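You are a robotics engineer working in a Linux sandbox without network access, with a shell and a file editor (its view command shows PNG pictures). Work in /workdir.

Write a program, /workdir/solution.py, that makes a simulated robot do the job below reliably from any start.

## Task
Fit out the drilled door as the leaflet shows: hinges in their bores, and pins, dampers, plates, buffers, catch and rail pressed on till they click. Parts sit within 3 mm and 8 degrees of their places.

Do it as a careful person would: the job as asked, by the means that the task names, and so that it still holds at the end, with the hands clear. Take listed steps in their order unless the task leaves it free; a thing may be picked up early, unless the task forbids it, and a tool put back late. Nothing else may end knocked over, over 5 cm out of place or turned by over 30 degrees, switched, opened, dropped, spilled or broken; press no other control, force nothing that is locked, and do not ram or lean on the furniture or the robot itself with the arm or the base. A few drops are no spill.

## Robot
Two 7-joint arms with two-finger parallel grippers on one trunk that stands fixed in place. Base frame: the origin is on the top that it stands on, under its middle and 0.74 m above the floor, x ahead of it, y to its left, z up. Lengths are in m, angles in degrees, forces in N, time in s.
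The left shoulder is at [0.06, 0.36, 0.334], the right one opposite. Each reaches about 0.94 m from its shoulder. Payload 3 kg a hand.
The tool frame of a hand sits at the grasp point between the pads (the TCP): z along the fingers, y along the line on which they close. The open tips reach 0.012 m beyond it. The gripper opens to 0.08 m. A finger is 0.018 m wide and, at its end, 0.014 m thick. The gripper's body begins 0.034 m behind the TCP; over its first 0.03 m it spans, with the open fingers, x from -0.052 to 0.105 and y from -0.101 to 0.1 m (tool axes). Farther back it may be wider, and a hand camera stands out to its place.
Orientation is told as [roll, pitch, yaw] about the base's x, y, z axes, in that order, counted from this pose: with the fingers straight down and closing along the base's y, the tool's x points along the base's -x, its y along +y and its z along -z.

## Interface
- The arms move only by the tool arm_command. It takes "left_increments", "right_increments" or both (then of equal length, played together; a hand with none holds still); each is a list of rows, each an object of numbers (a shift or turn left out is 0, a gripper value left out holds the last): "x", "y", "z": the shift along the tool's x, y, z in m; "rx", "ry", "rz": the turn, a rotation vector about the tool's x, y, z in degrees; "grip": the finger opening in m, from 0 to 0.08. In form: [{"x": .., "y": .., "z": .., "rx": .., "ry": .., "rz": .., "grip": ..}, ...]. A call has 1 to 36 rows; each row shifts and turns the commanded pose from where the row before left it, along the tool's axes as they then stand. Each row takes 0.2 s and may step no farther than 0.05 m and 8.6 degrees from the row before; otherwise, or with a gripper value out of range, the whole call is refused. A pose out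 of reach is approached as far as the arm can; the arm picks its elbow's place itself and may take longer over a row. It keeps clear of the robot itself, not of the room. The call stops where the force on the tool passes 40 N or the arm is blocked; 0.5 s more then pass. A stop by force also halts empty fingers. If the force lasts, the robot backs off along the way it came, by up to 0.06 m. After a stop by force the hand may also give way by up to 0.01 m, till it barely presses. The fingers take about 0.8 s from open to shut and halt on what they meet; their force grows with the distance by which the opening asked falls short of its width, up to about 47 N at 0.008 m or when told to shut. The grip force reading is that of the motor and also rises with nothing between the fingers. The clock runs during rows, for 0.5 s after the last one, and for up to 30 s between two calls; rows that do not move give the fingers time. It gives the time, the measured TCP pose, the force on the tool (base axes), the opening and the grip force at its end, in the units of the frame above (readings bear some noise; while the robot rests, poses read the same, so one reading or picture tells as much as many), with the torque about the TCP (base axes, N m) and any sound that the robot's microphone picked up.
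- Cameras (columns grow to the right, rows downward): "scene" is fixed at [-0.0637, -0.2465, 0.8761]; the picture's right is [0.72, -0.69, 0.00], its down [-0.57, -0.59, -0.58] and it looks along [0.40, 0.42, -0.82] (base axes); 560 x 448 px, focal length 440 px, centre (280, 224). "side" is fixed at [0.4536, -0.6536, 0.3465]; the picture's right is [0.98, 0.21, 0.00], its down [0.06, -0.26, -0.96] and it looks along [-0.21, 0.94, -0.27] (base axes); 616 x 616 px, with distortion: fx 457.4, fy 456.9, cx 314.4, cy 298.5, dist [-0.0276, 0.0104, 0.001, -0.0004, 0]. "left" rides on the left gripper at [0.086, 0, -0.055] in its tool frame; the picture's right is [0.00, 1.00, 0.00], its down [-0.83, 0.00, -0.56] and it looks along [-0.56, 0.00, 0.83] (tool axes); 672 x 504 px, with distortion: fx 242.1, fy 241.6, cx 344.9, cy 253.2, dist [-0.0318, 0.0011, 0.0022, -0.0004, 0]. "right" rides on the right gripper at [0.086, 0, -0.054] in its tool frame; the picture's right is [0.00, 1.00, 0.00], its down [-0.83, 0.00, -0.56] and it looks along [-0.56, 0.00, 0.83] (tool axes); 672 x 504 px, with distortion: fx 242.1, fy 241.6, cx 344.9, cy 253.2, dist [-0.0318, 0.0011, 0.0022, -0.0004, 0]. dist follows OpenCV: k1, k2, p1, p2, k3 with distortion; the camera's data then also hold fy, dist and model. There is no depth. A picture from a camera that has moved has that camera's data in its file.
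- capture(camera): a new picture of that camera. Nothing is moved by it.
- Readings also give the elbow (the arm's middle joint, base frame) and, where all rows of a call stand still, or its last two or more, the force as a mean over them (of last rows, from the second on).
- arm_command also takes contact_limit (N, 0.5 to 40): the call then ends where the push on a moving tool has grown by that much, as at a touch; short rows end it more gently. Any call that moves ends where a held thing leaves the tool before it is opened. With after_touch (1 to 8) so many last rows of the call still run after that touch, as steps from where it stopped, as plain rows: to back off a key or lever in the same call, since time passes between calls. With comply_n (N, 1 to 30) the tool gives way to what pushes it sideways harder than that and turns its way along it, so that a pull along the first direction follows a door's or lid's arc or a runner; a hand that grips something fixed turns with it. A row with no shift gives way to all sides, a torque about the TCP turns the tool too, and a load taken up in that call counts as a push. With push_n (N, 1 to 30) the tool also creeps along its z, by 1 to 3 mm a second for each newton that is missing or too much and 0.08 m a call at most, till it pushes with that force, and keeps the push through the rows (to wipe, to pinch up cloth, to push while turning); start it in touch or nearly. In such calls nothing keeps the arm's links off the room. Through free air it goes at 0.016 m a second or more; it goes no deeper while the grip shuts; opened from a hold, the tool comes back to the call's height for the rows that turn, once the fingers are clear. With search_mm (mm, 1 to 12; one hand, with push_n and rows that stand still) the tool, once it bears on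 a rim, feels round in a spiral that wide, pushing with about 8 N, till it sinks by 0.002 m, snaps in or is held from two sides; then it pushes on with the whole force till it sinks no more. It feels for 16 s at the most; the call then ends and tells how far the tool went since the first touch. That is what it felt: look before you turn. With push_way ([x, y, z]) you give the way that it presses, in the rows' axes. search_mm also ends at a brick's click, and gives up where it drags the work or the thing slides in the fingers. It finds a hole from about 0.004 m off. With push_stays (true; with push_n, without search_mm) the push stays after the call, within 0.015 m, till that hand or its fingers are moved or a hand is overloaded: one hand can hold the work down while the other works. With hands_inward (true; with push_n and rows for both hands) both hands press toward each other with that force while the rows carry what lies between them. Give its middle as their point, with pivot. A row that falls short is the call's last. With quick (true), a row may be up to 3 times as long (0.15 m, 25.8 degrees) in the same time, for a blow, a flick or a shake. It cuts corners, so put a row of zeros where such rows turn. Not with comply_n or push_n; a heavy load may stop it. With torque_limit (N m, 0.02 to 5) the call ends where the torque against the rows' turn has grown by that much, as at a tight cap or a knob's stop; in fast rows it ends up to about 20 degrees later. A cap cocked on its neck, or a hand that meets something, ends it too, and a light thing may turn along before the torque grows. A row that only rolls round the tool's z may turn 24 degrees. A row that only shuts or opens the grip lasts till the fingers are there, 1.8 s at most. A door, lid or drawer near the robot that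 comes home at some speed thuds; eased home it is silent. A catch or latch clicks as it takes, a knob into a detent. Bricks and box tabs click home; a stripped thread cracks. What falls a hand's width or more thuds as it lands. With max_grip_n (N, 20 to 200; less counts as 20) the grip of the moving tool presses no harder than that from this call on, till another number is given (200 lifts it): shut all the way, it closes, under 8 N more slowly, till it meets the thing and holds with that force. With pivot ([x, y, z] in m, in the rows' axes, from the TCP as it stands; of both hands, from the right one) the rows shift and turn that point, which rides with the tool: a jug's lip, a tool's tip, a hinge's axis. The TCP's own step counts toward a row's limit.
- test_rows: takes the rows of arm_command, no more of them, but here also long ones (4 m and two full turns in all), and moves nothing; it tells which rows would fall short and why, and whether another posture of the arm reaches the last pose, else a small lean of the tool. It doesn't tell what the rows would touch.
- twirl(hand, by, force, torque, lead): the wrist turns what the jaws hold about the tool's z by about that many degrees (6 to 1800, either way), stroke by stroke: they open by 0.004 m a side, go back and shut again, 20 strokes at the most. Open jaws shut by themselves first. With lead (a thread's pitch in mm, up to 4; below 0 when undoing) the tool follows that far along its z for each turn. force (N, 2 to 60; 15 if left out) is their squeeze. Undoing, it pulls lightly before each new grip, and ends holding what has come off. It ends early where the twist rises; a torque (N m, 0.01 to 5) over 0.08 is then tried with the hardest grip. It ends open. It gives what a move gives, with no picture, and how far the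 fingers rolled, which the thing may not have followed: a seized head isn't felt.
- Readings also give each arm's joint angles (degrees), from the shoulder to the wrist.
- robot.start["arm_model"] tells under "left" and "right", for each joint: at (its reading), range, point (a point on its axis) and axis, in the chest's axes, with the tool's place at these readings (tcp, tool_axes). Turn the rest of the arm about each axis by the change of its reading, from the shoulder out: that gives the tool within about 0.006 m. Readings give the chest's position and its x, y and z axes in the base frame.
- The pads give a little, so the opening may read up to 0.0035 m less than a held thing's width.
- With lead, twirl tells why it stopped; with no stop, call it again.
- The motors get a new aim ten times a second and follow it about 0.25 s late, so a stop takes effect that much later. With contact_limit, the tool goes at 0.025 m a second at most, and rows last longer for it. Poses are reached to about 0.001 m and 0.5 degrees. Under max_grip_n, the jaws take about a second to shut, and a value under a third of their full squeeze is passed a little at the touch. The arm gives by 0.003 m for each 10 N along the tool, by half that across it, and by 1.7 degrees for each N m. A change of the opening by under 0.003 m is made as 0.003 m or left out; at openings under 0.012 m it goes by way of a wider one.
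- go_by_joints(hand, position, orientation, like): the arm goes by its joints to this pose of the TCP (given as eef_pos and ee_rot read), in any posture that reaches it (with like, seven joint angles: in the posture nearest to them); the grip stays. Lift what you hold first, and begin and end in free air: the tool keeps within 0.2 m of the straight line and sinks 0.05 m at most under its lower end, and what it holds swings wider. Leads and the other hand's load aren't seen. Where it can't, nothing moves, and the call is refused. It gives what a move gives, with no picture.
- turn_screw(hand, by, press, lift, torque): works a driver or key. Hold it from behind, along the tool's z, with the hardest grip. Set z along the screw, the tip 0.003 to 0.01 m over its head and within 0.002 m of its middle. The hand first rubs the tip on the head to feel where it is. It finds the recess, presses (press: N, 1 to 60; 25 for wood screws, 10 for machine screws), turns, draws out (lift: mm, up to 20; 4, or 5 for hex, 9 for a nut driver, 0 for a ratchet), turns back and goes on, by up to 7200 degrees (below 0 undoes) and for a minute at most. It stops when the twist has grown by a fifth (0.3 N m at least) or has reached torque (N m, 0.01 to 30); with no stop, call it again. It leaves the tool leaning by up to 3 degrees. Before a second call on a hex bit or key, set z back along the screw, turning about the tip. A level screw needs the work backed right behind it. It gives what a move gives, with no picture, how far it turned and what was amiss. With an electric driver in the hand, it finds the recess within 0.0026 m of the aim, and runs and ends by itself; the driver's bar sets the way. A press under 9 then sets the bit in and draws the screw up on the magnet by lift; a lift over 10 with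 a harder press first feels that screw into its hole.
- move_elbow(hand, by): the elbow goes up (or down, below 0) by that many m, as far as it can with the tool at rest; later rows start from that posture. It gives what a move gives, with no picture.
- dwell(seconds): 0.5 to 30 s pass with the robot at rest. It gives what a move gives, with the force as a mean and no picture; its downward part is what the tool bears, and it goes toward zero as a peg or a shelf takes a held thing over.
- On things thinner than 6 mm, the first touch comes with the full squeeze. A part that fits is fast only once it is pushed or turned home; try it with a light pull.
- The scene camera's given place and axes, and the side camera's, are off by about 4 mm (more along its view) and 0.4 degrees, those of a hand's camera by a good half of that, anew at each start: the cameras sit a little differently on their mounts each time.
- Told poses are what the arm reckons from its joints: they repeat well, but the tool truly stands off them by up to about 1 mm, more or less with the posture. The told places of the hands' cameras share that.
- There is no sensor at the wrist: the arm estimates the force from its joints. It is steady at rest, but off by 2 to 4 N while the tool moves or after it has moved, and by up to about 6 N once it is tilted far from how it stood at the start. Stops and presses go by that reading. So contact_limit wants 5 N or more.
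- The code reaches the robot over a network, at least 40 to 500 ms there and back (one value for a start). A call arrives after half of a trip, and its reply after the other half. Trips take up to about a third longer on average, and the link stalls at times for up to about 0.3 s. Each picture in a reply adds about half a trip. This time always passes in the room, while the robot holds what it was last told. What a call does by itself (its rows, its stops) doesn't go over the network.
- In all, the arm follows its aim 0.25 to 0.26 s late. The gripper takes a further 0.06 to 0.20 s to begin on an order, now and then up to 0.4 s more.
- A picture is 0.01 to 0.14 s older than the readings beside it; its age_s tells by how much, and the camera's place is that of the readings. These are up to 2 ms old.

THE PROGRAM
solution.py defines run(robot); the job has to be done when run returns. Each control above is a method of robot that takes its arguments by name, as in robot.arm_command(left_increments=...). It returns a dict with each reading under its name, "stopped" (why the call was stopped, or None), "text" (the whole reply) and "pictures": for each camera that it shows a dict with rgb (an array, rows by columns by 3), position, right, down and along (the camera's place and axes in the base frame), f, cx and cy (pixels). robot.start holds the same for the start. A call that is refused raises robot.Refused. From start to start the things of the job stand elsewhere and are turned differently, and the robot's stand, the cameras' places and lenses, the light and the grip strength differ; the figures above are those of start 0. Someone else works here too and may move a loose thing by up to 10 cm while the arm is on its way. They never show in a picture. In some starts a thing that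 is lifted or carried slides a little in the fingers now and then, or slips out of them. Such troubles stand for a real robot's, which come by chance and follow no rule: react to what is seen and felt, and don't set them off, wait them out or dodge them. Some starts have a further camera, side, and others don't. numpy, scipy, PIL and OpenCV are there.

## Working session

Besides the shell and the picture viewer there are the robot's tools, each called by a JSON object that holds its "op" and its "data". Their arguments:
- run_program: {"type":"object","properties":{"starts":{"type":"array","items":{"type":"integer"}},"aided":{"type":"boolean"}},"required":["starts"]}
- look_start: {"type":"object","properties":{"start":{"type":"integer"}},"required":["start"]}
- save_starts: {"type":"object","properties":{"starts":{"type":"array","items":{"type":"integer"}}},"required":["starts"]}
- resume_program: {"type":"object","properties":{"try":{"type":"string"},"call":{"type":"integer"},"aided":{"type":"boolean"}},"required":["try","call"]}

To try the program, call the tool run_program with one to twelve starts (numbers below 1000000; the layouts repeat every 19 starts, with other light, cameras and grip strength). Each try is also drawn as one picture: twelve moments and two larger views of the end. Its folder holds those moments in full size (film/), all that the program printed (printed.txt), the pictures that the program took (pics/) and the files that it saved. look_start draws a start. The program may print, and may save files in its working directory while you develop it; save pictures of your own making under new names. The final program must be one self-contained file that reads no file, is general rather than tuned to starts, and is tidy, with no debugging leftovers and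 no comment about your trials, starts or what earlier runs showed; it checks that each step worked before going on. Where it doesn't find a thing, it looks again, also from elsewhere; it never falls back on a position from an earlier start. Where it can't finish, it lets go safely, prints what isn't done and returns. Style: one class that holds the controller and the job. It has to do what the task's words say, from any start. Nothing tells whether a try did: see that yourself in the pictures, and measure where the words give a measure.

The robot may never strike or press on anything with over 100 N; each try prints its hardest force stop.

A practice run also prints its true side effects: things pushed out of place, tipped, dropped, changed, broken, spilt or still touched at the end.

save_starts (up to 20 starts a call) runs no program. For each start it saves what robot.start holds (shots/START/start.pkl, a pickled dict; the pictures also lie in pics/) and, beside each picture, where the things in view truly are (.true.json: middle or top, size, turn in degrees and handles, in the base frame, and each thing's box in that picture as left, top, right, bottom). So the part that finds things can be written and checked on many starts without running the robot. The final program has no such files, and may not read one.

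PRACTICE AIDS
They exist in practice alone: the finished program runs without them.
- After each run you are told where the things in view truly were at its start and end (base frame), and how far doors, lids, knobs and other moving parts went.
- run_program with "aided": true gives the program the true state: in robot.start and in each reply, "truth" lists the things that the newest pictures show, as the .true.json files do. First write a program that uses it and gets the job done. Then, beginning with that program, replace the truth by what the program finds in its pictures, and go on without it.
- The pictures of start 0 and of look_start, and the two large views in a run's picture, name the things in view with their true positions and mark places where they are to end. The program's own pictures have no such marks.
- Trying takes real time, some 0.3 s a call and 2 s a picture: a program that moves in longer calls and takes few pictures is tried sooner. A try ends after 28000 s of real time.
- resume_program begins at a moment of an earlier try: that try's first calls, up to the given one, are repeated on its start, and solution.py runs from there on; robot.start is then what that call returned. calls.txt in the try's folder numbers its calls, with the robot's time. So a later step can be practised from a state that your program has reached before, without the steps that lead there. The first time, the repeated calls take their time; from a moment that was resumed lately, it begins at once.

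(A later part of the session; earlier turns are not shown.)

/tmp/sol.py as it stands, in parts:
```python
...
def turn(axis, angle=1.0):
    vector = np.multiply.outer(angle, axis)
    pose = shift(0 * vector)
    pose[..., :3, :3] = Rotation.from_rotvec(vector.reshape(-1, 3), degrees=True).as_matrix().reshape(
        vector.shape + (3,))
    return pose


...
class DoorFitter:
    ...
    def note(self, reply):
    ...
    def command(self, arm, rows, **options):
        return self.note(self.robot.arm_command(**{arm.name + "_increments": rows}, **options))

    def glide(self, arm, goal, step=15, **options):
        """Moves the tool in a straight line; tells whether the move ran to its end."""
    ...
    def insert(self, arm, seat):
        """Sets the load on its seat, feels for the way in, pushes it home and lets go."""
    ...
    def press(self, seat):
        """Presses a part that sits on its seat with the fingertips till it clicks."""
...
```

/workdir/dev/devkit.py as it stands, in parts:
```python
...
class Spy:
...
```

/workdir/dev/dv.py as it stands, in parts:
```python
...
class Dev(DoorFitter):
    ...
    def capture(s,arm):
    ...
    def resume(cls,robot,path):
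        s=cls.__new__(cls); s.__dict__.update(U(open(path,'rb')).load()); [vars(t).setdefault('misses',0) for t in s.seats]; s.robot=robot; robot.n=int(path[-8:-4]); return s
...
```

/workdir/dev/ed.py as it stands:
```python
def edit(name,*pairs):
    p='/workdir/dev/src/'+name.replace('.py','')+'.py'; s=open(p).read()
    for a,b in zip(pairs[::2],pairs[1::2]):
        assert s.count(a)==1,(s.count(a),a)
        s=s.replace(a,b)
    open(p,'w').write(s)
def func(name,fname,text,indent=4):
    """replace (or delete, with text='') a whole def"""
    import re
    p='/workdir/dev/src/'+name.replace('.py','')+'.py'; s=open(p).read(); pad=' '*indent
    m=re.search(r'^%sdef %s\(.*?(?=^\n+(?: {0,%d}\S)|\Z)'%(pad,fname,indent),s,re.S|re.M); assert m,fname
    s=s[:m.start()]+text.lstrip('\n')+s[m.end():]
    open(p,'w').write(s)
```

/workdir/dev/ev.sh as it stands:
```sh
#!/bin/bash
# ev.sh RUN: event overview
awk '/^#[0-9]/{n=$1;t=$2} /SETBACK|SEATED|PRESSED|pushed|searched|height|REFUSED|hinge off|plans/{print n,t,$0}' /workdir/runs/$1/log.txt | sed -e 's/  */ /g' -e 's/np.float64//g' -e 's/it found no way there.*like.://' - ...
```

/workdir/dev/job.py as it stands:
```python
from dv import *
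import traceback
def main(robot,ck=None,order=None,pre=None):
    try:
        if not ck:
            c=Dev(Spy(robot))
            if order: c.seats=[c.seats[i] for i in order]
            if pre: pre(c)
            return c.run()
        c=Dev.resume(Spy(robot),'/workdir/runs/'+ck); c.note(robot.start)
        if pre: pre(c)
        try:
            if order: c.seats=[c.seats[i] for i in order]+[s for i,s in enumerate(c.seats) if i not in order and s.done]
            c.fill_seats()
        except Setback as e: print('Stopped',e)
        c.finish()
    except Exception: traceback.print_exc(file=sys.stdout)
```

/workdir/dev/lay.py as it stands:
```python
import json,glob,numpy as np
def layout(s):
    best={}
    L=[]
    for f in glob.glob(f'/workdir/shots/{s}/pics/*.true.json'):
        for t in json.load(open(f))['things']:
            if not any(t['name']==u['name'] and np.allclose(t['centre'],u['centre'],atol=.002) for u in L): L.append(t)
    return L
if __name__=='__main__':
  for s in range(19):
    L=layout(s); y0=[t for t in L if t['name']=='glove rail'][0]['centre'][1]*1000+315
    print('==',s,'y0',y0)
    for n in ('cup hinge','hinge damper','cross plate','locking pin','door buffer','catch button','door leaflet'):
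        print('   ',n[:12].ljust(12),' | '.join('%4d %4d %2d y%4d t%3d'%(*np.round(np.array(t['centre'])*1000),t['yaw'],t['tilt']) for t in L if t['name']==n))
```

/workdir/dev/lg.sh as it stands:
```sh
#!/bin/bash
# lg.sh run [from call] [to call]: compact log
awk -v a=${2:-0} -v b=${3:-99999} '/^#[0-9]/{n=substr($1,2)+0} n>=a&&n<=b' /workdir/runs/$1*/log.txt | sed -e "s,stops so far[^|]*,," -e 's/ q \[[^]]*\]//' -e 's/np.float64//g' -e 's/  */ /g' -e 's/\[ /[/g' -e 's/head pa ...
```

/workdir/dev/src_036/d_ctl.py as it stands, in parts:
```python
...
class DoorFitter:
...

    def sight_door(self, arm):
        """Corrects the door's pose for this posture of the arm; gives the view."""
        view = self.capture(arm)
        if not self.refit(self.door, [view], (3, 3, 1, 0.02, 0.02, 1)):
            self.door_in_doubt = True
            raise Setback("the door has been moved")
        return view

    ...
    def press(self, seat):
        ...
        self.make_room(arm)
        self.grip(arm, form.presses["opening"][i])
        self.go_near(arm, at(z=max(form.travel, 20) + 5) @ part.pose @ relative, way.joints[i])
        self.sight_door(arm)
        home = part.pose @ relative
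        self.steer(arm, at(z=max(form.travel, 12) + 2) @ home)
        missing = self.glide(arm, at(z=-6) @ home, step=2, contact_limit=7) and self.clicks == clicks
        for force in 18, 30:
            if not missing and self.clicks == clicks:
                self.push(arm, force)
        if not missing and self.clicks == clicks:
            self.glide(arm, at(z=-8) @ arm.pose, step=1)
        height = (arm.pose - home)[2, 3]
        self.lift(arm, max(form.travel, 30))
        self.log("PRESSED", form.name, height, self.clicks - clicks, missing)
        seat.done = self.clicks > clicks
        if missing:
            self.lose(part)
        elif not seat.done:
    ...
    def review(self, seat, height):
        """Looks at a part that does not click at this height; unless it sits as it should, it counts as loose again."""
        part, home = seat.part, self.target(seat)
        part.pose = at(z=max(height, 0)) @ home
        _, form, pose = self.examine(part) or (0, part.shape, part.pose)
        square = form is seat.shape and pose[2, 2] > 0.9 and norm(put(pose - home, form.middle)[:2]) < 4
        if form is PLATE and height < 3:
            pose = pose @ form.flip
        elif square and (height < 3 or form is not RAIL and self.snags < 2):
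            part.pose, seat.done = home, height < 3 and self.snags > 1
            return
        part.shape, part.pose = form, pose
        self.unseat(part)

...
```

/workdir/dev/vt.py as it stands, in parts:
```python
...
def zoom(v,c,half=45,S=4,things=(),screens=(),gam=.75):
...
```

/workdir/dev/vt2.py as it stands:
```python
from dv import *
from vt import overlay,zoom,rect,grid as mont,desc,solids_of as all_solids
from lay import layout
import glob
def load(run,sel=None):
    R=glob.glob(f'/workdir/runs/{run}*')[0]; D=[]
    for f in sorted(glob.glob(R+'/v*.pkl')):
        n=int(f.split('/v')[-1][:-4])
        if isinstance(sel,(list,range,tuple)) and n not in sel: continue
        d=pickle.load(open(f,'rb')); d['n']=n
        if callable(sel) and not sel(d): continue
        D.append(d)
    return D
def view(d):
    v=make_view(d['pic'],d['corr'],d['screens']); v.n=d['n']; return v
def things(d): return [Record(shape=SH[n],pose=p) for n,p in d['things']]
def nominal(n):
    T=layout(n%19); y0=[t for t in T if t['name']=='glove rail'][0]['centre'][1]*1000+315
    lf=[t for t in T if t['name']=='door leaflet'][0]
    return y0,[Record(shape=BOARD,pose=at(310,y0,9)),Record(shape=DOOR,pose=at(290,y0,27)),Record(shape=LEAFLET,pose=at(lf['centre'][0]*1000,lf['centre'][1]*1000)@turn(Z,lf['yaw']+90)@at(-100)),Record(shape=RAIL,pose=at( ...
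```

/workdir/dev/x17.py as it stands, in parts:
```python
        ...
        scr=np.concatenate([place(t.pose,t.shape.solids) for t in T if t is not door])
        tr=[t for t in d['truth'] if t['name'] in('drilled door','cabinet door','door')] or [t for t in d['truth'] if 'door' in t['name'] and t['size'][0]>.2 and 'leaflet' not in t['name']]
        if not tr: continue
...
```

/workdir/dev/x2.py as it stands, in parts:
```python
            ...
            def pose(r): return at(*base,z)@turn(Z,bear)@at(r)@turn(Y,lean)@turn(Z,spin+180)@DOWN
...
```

```bash
cd /workdir/dev; W=150 ./ev.sh 037_start125 | grep -i "buffer\|place to look" | cut -c1-170;  W=200 ./lg.sh 037_start125 778 817 | grep -v "J err\|CHECK\|close_views"
```

```text
 plan damper;#480 t826 SETBACK no place to look from
 plan plate;#580 t987 SETBACK no place to look from
 plan buffer;#612 t1030 SETBACK the buffer has slipped away
 plan buffer; plan buffer; height 0.13 of 9.1; pushed -1.34 [0.4 0.1] 1;#705 t1186 SEATED buffer True
 plan buffer; plan buffer; height 8.65 of 9.1; searched 1.95 [ 2.3 -5.1]; pushed 1.45 [ 2.2 -6. ] 0;#795 t1346 SEATED buffer False
#805 t1359 PRESSED buffer 3.91 0 False
#816 t1376 SETBACK the buffer does not click
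 plan buffer; height 1.29 of 9.1; pushed -0.11 [ 0.2 -0.6] 1;#869 t1458 SEATED buffer True
#778 t1306 R [0 0 0] x1 [10.7] -> [347.8 36.9 198.6] [16.7 -34.8 46.6] F [-0.2 0.9 -1.3] gap 10.3 
#779 t1307 R [-0. -0. -35.] x3 -> [341.9 15.2 226.1] [16.6 -34.9 46.6] F [0.3 0. -1.9] gap 10.3 
 view 158 fill_seats/insert/hold_over/sight_load
 load buffer 1 [34.6 30.6 -2.5] [0. 0. 0.] 0 [0.4 0.4 -0.6] [-0.3 -0.3 -0. ]
 TRUTH buffer [199. 23. 101.] yaw 41.0 tilt 0 mine-true [0.3 0.4 -0.9] my tilt 0 yaw -195
#786 t1318 L [17.2 0. 48.5] x4 -> [199. 41. 67.1] [-0.1 0.6 -90.3] F [1.6 -2. 0. ] gap 12.6 
 view 159 fill_seats/insert/hold_over/sight_door
 refit door [1.3 0.2 -0.7] [0. 0. -0.] 270.85 289.54
 refit buffer [0.1 -0.1 0.1] [-0.5 -0. -0. ] 44.73 85.05
 TRUTH buffer [199. 41. 52.] yaw 41.0 tilt 1 mine-true [0.4 0.5 -0.2] my tilt 0 yaw -195
#788 t1319 L [-0.6 1.1 9.8] x1 -> [200.2 39.5 56.7] [-0.4 1. -90.2] F [1.4 -1.2 0.4] gap 12.6 
#789 t1320 L [1. -0.1 -0.5] x1 -> [200.4 40.8 57.9] [-0.4 1. -90.3] F [0.5 -2. -0.8] gap 12.6 
#790 t1321 L [-0.6 -0.2 16.7] x9 {cl: 8} -> [200.2 41. 51.8] [-0.4 1. -90.3] F [-0.1 -1.6 0.3] gap 12.6 | row 5 (left hand): TOUCH
 height 8.65 of 9.1
#791 t1324 L [0. 0. 0.] x8 {'push_n': 14, 'push_way': [-0.02, 0.01, 1.0]} -> [200.1 39.8 51.6] [-0.4 0.8 -90.3] F [-1.1 -2.7 11.4] gap 12.6 
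#792 t1340 L [0 0 0] x3 {'push_n': 12, 'search_mm': 4, 'push_way': [-0.01, 0.01, 1.0]} -> [202.2 35.4 45.1] [0. 0.8 -90.3] F [4. -1. 7.1] gap 13.0 the left tool went since the first touch: [0.0021, -0
 searched 1.95 [2.3 -5.1]
#793 t1342 L [0. 0. 0.] x8 {'push_n': 26, 'push_way': [-0.01, -0.0, 1.0]} -> [202.1 34.5 44.6] [0. 0.8 -90.3] F [5. 2.6 26.7] gap 13.0 
 pushed 1.45 [2.2 -6. ] 0
#794 t1344 L [0 0 0] x1 [20.5] -> [202. 34.4 44.7] [0. 0.8 -90.3] F [1. -1.5 0.3] gap 19.9 
#795 t1346 L [-0. 0. -35.] x3 -> [200.8 35. 72.6] [0. 0.8 -90.3] F [0.6 -2.1 -0.5] gap 19.9 
 view 160 fill_seats/insert/sight_door
 refit door [0. 0.1 0. ] [0. 0. -0.] 309.75 329.5
 TRUTH buffer [200. 37. 34.] yaw 0.0 tilt 90 mine-true [0.4 4.2 -6.1] my tilt 0 yaw -90
 SEATED buffer False
#797 t1348 L [0 0 0] x1 [0.0] -> [200.7 34.7 72.5] [0. 0.8 -90.3] F [0.6 -2.3 -0.8] gap 0.0 
#798 t1350 L [6.5 -0.9 -2.1] x3 -> [200.7 41.4 75.1] [-0.2 -0.1 -105.5] F [1. -2.3 -0.1] gap 0.0 
 view 161 fill_seats/press/sight_door
 refit door [-0.2 0.1 0. ] [0. 0. 0.] 314.1 335.25
#800 t1350 L [-0.2 -0.3 11.4] x1 -> [200. 41.1 64. ] [-0.3 -0.1 -105.3] F [1.9 -2.1 -0.7] gap 0.0 
#801 t1352 L [0.2 0.3 20.3] x11 {cl: 7} -> [200.5 41.4 53.7] [0.1 0.3 -105.3] F [0.2 -2. 1. ] gap 0.0 | row 7 (left hand): TOUCH
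#802 t1355 L [0. 0. 0.] x8 {'push_n': 18, 'push_way': [-0.01, -0.0, 1.0]} -> [200.5 41.3 53.5] [0.3 -0.1 -105.3] F [-0.2 1.7 17. ] gap 0.0 
#803 t1357 L [0. 0. 0.] x8 {'push_n': 30, 'push_way': [0.0, -0.01, 1.0]} -> [200.5 41.2 53.3] [0.4 -0.2 -105.3] F [-0.2 5.2 32.4] gap 0.0 
#804 t1358 L [0. -0.1 8. ] x9 -> [200.6 41. 53.6] [0.4 -0.4 -105.3] F [0.9 4.2 13.6] gap 0.0 | row 4 (left hand): the force on the tool passed its limit at 42 N (the readings are from after the stop);
#805 t1359 L [-0.2 0.2 -30. ] x3 -> [200.4 41.2 83. ] [0.4 -0.3 -105.3] F [0.5 -2.3 -0.2] gap 0.0 
 PRESSED buffer 3.91 0 False
#806 t1360 L [-3.9 6.8 -21.1] x2 -> [206.1 35.2 104.1] [0.4 -0.3 -105.3] F [0.6 -2. 1.3] gap 0.0 
#810 t1366 R [0 0 0] x1 [80.0] -> [335.4 -635. 381.4] [0.2 0.1 -44.8] F [-0.3 -0.1 -2.5] gap 80.0 
 inspect buffer buffer 46.16 -0.02 [200.2 36.4 34.8]
 SETBACK the buffer does not click
```

```bash
cd /workdir/runs; grep -H "PRESSED" 02[7-9]*/log.txt 03*/log.txt | sed 's/  */ /g' | awk '{k=$3" "($5>0?"click":"none"); n[k]++} END{for(k in n)print k,n[k]}' | sort; grep -H "PRESSED" 02[0-9]*/log.txt 03*/log.txt | sed 's/  */ /g' | awk '$5==0 && $3!="plate"' | sed 's,/log.txt:,,' | tr '\n' ';'; echo; grep -n "heard" 037_start169/log.txt | sed 's/  */ /g' | cut -c1-30,150-330 | tail -8
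```

```text
buffer click 13
buffer none 4
catch click 7
damper click 10
pin click 50
pin none 18
plate click 3
plate none 10
rail click 2
020_start26 PRESSED pin 5.28 0 False;020_start27 PRESSED pin 5.16 0 False;020_start27 PRESSED pin 4.11 0 False;020_start30 PRESSED rail 5.41 0 False;024_start33 PRESSED rail -5.79 0 True;024_start34 PRESSED pin 5.79 0 False;024_start34 PRESSED rail 7.04 0 False;024_start34 PRESSED rail 7.5 0 False;024_start34 PRESSED rail 7.11 0 False;024_start34 PRESSED rail 7.15 0 False;024_start36 PRESSED pin 5.21 0 False;024_start36 PRESSED pin 4.58 0 False;024_start36 PRESSED pin 4.54 0 False;024_start38 PRESSED buffer 1.08 0 False;024_start40 PRESSED rail -6.59 0 True;024_start41 PRESSED rail 7.18 0 False;024_start41 PRESSED rail 7.0 0 False;024_start41 PRESSED rail 6.7 0 False;024_start41 PRESSED rail 7.07 0 False;024_start41 PRESSED rail 6.41 0 False;024_start79 PRESSED rail -6.11 0 True;027_start56 PRESSED pin 4.0 0 False;029_start58 PRESSED pin 4.36 0 False;029_start65 PRESSED pin 4.18 0 False;029_start65 PRESSED pin 4.62 0 False;029_start75 PRESSED pin 5.53 0 False;031_start82 PRESSED pin 5.13 0 False;031_start82 PRESSED pin 4.7 0 False;031_start87 PRESSED pin 7.37 0 False;031_start88 PRESSED pin 5.51 0 False;032_start68 PRESSED pin 5.02 0 False;032_start92 PRESSED pin 6.42 0 False;032_start93 PRESSED pin 4.25 0 False;032_start94 PRESSED pin 5.45 0 False;035_start110 PRESSED pin 5.11 0 False;035_start110 PRESSED pin 4.68 0 False;037_start125 PRESSED buffer 3.91 0 False;037_start128 PRESSED pin 5.41 0 False;037_start169 PRESSED pin 4.55 0 False;037_start169 PRESSED buffer 2.27 0 False;037_start169 PRESSED buffer 2.66 0 False;037_start169 PRESSED buffer 2.58 0 False;037_start188 PRESSED pin 4.2 0 False;
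711:#527 t883 w1391 L [0. 0. 0 q [58, 26, -5, 135, 4, 18, -56] heard: snap | stops so far: 2, the hardest at 41 N
766:#565 t942 w1473 L [0. 0. 04 q [-88, -25, 114, 157, 97, 49, 30] heard: snap | stops so far: 2, the hardest at 41 N
911:#678 t1120 w1688 L [0. 0. 3 q [20, 23, 24, 146, -4, 3, -44] heard: snap | stops so far: 2, the hardest at 41 N
1033:#771 t1274 w1898 R [0. 0.p 21.4 q [45, 41, 14, 97, 6, 52, -127] heard: snap | stops so far: 2, the hardest at 41 N
1095:#815 t1346 w1999 L [0. 0.1.4 q [22, 22, 24, 132, 2, 38, -137] heard: snap | stops so far: 2, the hardest at 41 N
1416:#1064 t1764 w2531 L [0. 012.9 q [50, 23, 18, 141, 10, 27, -138] heard: snap | stops so far: 5, the hardest at 42 N
1500:#1119 t1854 w2643 R [0. 00 q [59, 23, 12, 140, -15, 18, 54] heard: snap | stops so far: 5, the hardest at 42 N
1545:#1151 t1911 w2717 L [0. 0 q [0, 10, 46, 159, 11, 26, -55] heard: snap | stops so far: 5, the hardest at 42 N
```

```bash
cd /workdir/dev; cat > x37.py <<'E'
from vt2 import *
tiles=[]
run='037_start169'
for d in load(run,range(164,215)):
    T=[t for t in d['truth'] or () if t['name']=='door buffer' and abs(t['centre'][0]-.2)<.01 and t['centre'][2]<.035]
    for t in T:
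        v=view(d); c=np.array(t['centre'])*1000
        if norm(v.pose[:3,3]-c)<175 and len(tiles)<18: 
            tiles.append(zoom(v,c+4*Z,22,6)); print(d['n'],c,t['tilt'],t['yaw'],t.get('size'))
while len(tiles)%6: tiles.append(0*tiles[0])
cv2.imwrite('/tmp/m.png',np.vstack([np.hstack(tiles[i:i+6]) for i in range(0,len(tiles),6)]))
E
python3 x37.py
```

```text
165 [200. 251.  29.] 0 167.0 [0.014, 0.014, 0.02]
166 [200. 251.  29.] 0 167.0 [0.014, 0.014, 0.02]
167 [201. 250.  29.] 0 170.0 [0.014, 0.014, 0.02]
168 [201. 250.  29.] 0 170.0 [0.014, 0.014, 0.02]
169 [201. 250.  29.] 0 170.0 [0.014, 0.014, 0.02]
170 [201. 250.  29.] 0 170.0 [0.014, 0.014, 0.02]
171 [201. 251.  29.] 0 169.0 [0.014, 0.014, 0.02]
172 [201. 251.  29.] 0 169.0 [0.014, 0.014, 0.02]
173 [201. 251.  29.] 0 169.0 [0.014, 0.014, 0.02]
174 [201. 251.  29.] 0 169.0 [0.014, 0.014, 0.02]
175 [201. 251.  29.] 0 167.0 [0.014, 0.014, 0.02]
176 [201. 251.  29.] 0 167.0 [0.014, 0.014, 0.02]
184 [201. 251.  29.] 0 167.0 [0.014, 0.014, 0.02]
192 [200. -59.  28.] 0 -137.0 [0.014, 0.014, 0.02]
200 [200. -59.  28.] 0 -137.0 [0.014, 0.014, 0.02]
206 [201. 251.  29.] 0 167.0 [0.014, 0.014, 0.02]
207 [201. 251.  29.] 0 167.0 [0.014, 0.014, 0.02]
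```

View /tmp/m.png

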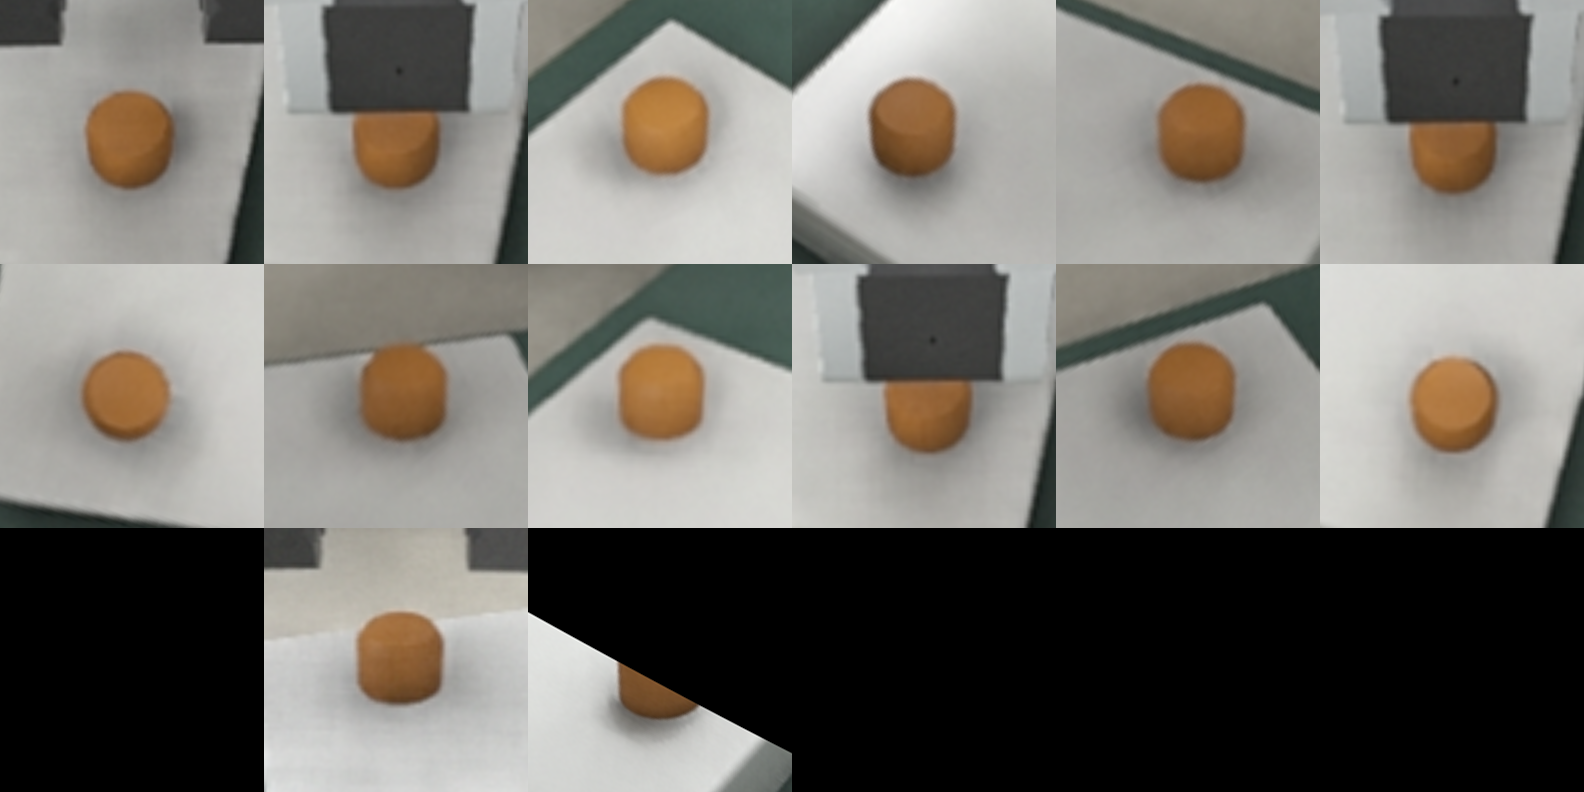

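```bash
cd /workdir; ls runs/037_start169/ck09[0-3]* | xargs -n1 basename | tr '\n' ' '; cat > solution.py <<'E'
import sys; sys.path.insert(0,'/workdir/dev')
from dv import *
import traceback
def run(robot):
    c=Dev.resume(Spy(robot),'/workdir/runs/037_start169/ck0909.pkl'); c.note(robot.start)
    arm=c.arms[1] if c.arms[1].name=='right' else c.arms[0]
    def truth():
        r=robot.capture(camera='right')
        print([(t['name'],t['centre'],t['tilt'],t['yaw']) for t in r['truth'] if t['name'] in('door buffer','drilled door')])
    truth()
    old=c.push
    def push(arm,force):
        k=c.clicks
        old(arm,force); print('push',force,arm.pose[:3,3].round(1),arm.force,c.clicks-k)
        if c.clicks==k and force==30:
            for a in 180,270,0,90:
                d=put(turn(Z,a),[2*X])[0]
                for s in 1,-1:
                    c.command(arm,[dict(zip('xyz',(s*d@arm.pose[:3,:3]/3000).tolist()))]*3+[{}]*3,push_n=26,push_way=(-arm.pose[2,:3]).tolist())
                    print('rock',a,s,arm.pose[:3,3].round(1),arm.force,c.clicks-k)
                    if c.clicks>k: return
    c.push=push
    seat=next(s for s in c.seats if not s.done)
    c.review=lambda *a:None
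    try: c.press(seat)
    except Exception: traceback.print_exc(file=sys.stdout)
    truth()
E
```

```text
ck0909.pkl ck0929.pkl 
```

{"op": "resume_program", "data": {"try": "037_start169", "call": 909, "aided": true}}

```text
start 169: the program ran to its end; ended at 1508 s after 5 calls; force stops 2, the hardest at 41 N; side effects: none; picture: runs/038_start169/film.png
truly, at the start (base frame, m): cup hinge middle [0.52, 0.372, 0.035], turned -180.0 degrees; cup hinge middle [0.347, 0.378, 0.044], turned 91.0 degrees; hinge damper middle [0.298, 0.519, 0.011], turned -164.0 degrees; cross plate middle [0.236, 0.34, 0.021], turned -90.0 degrees; hinge damper middle [0.219, 0.501, 0.011], turned -151.0 degrees; cross plate middle [0.147, 0.486, 0.01], turned 32.0 degrees; locking pin middle [0.345, -0.109, 0.015], turned 117.0 degrees; locking pin middle [0.206, -0.178, 0.015], turned 38.0 degrees; locking pin middle [0.131, -0.189, 0.006], turned 32.0 degrees; door buffer middle [0.346, -0.314, 0.007], turned 165.0 degrees; door buffer middle [0.297, -0.318, 0.007], turned 31.0 degrees; catch button middle [0.231, -0.291, 0.011], turned -132.0 degrees; glove rail middle [0.31, -0.22, 0.04], turned 0.0 degrees; door leaflet middle [0.565, 0.095, 0.133], turned -90.0 degrees; drilled door middle [0.29, 0.095, 0.018], turned -90.0 degrees; green kit board middle [0.31, 0.095, 0.013], turned -90.0 degrees
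truly, at the end (base frame, m): cup hinge middle [0.401, -0.01, 0.05], turned -87.0 degrees; cup hinge middle [0.388, 0.199, 0.05], turned -86.0 degrees; hinge damper middle [0.39, 0.199, 0.048], turned -86.0 degrees; cross plate middle [0.366, -0.01, 0.037], turned -87.0 degrees; hinge damper middle [0.339, 0.092, 0.038], turned 102.0 degrees; cross plate middle [0.308, 0.104, 0.037], turned -106.0 degrees; locking pin middle [0.379, 0.223, 0.028], turned -71.0 degrees; locking pin middle [0.392, 0.013, 0.029], turned -43.0 degrees; locking pin middle [0.395, -0.035, 0.029], turned 70.0 degrees; locking pin middle [0.382, 0.175, 0.028], turned 174.0 degrees; door buffer middle [0.31, 0.102, 0.055], turned 119.0 degrees; door buffer middle [0.297, -0.318, 0.007], turned 31.0 degrees; catch button middle [0.231, -0.291, 0.011], turned -132.0 degrees; glove rail middle [0.31, -0.22, 0.04], turned 0.0 degrees; drilled door middle [0.305, 0.089, 0.018], turned -87.0 degrees; green kit board middle [0.31, 0.095, 0.013], turned -90.0 degrees
truly, parts that move: brown pizza box right front ear turns from 90 (shut) to 0 (open) degrees: -0 at the start, -0 to -0 on the way, -0 at the end
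[('door buffer', [0.31, 0.102, 0.055], 90, 119.0), ('door buffer', [0.297, -0.318, 0.007], 90, 31.0), ('drilled door', [0.305, 0.089, 0.018], 0, -87.0)]
Traceback (most recent call last):
  File "solution.py", line 25, in run
    try: c.press(seat)
         ~~~~~~~^^^^^^
  File "/workdir/dev/src/d_ctl.py", line 988, in press
    self.sight_door(arm)
    ~~~~~~~~~~~~~~~^^^^^
  File "/workdir/dev/src/d_ctl.py", line 904, in sight_door
    raise Setback("the door has been moved")
a_geo.Setback: the door has been moved
[('door buffer', [0.31, 0.102, 0.055], 90, 119.0), ('door buffer', [0.297, -0.318, 0.007], 90, 31.0), ('drilled door', [0.305, 0.089, 0.018], 0, -87.0)]
```

```bash
cd /workdir/dev; cat > x39.py <<'E'
import glob,re,collections
S=collections.defaultdict(collections.Counter)
for f in sorted(glob.glob('/workdir/runs/0*/log.txt')):
    run=f.split('/')[-2]
    if int(run[:3])<24 or int(run[:3]) in(25,26,28,33,34,36,38): continue
    pend=None; L=open(f).read().splitlines()
    for i,l in enumerate(L):
        if 'heard: snap' in l:
            m=re.search(r"'push_n': (\d+)",l); pend=('p'+m.group(1)) if m else ('cl' if 'contact_limit' in l else 'plain')
            if 'search' in l: pend='search'
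        m=re.match(r'\s+(SEATED|PRESSED) (\w+)',l)
        if m and pend:
            S[m.group(2)][m.group(1)[0]+':'+pend]+=1
            if m.group(1)=='PRESSED' and m.group(2) in('buffer','catch') or pend=='plain': print(run,m.group(2),m.group(1),pend,end='; ')
            pend=None
print()
for k,v in S.items(): print(k,dict(v))
E
python3 x39.py; W=150 ./ev.sh 024_start38 | grep -i buffer | cut -c1-160
```

```text
024_start38 buffer PRESSED p30; 027_start50 buffer PRESSED p30; 029_start63 pin PRESSED plain; 029_start64 catch PRESSED p30; 029_start65 buffer PRESSED p30; 029_start80 pin PRESSED plain; 029_start80 buffer PRESSED p30; 029_start97 buffer PRESSED p30; 030_start58 catch PRESSED p30; 030_start76 pin PRESSED plain; 030_start97 buffer PRESSED p30; 031_start82 pin PRESSED plain; 031_start86 catch PRESSED p30; 031_start87 pin PRESSED plain; 031_start89 catch PRESSED p30; 032_start101 buffer PRESSED p30; 032_start96 catch PRESSED p30; 035_start103 buffer PRESSED p30; 035_start107 catch PRESSED p30; 035_start109 buffer PRESSED p30; 035_start111 buffer PRESSED p30; 037_start128 pin PRESSED plain; 037_start169 catch PRESSED p30; 037_start188 buffer PRESSED p18; 037_start188 buffer PRESSED p30; 037_start93 buffer PRESSED p30; 
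pin {'S:p26': 325, 'P:p30': 36, 'P:p18': 13, 'P:cl': 1, 'P:plain': 6, 'S:p14': 1}
damper {'S:p26': 175, 'P:p30': 11, 'P:p18': 1, 'S:search': 2}
plate {'S:p26': 179, 'S:search': 2, 'P:p30': 1, 'S:cl': 1, 'P:p18': 2}
buffer {'S:p26': 151, 'P:p30': 12, 'S:search': 9, 'S:p14': 4, 'S:cl': 1, 'P:p18': 1}
catch {'S:p26': 72, 'S:p14': 6, 'S:search': 3, 'P:p30': 7, 'S:cl': 1}
rail {'S:p26': 78, 'P:p18': 2, 'S:search': 2, 'S:p14': 2, 'S:cl': 1, 'P:p30': 2}
 plan buffer;#812 t1356 SETBACK no place to look from
 height 0.62 of 9.1; pushed -1.08 [-0.3 0.6] 1;#823 t1369 SEATED buffer True
 plan buffer; plan buffer; height 7.99 of 9.1; searched -0.01 [-2. 1.2]; pushed -0.42 [-1.7 0.4] 0;#911 t1517 SEATED buffer False
#922 t1532 PRESSED buffer 1.08 0 False
#932 t1549 SETBACK the buffer does not click
#941 t1564 PRESSED buffer 0.86 1 False
```

```bash
cd /workdir/dev; cat > /tmp/e.py <<'E'
from ed import *
edit('d_ctl','''    def sight_door(self, arm):''','''    def rock(self, arm):
        """Pushes down hard while swaying to all sides, to free a shaft that binds in its hole."""
        angles = np.linspace(0, 360, 25)
        sway = put(turn(Z, angles), [2.2 * X])[:, 0] * np.sin(np.radians(2 * angles))[:, None]
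        rows = [dict(zip("xyz", step.tolist())) for step in np.diff(sway, axis=0) @ arm.pose[:3, :3] / 1000]
        self.command(arm, rows, push_n=30, push_way=(-arm.pose[2, :3]).tolist())

    def sight_door(self, arm):''',
'''        if not missing and self.clicks == clicks:
            self.glide(arm, at(z=-8) @ arm.pose, step=1)
''','''        if not missing and self.clicks == clicks and form.shaft:
            self.rock(arm)
        if not missing and self.clicks == clicks:
            self.glide(arm, at(z=-8) @ arm.pose, step=1)
''','''        elif square and (height < 3 or form is not RAIL and self.snags < 2):
            part.pose, seat.done = home, height < 3 and self.snags > 1
            return
''','''        elif square and self.snags < 2 and (height < 3 or form is not RAIL):
            part.pose = home
            return
''','''"""Looks at a part that does not click at this height; unless it sits as it should, it counts as loose again."""''',
'''"""Looks at a part that does not click at this height: it is pressed anew, or else counts as loose again."""''')
E
PYTHONPATH=. python3 /tmp/e.py; cat > ../solution.py <<'E'
import sys; sys.path.insert(0,'/workdir/dev')
from job import *
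def pre(c):
    old=c.push
    c.push=lambda arm,force: old(arm,min(force,11) if arm.load else force)
def run(robot): main(robot,order=[0,2,3,10,11,12,13],pre=pre)
E
```

```text
(no output)
```

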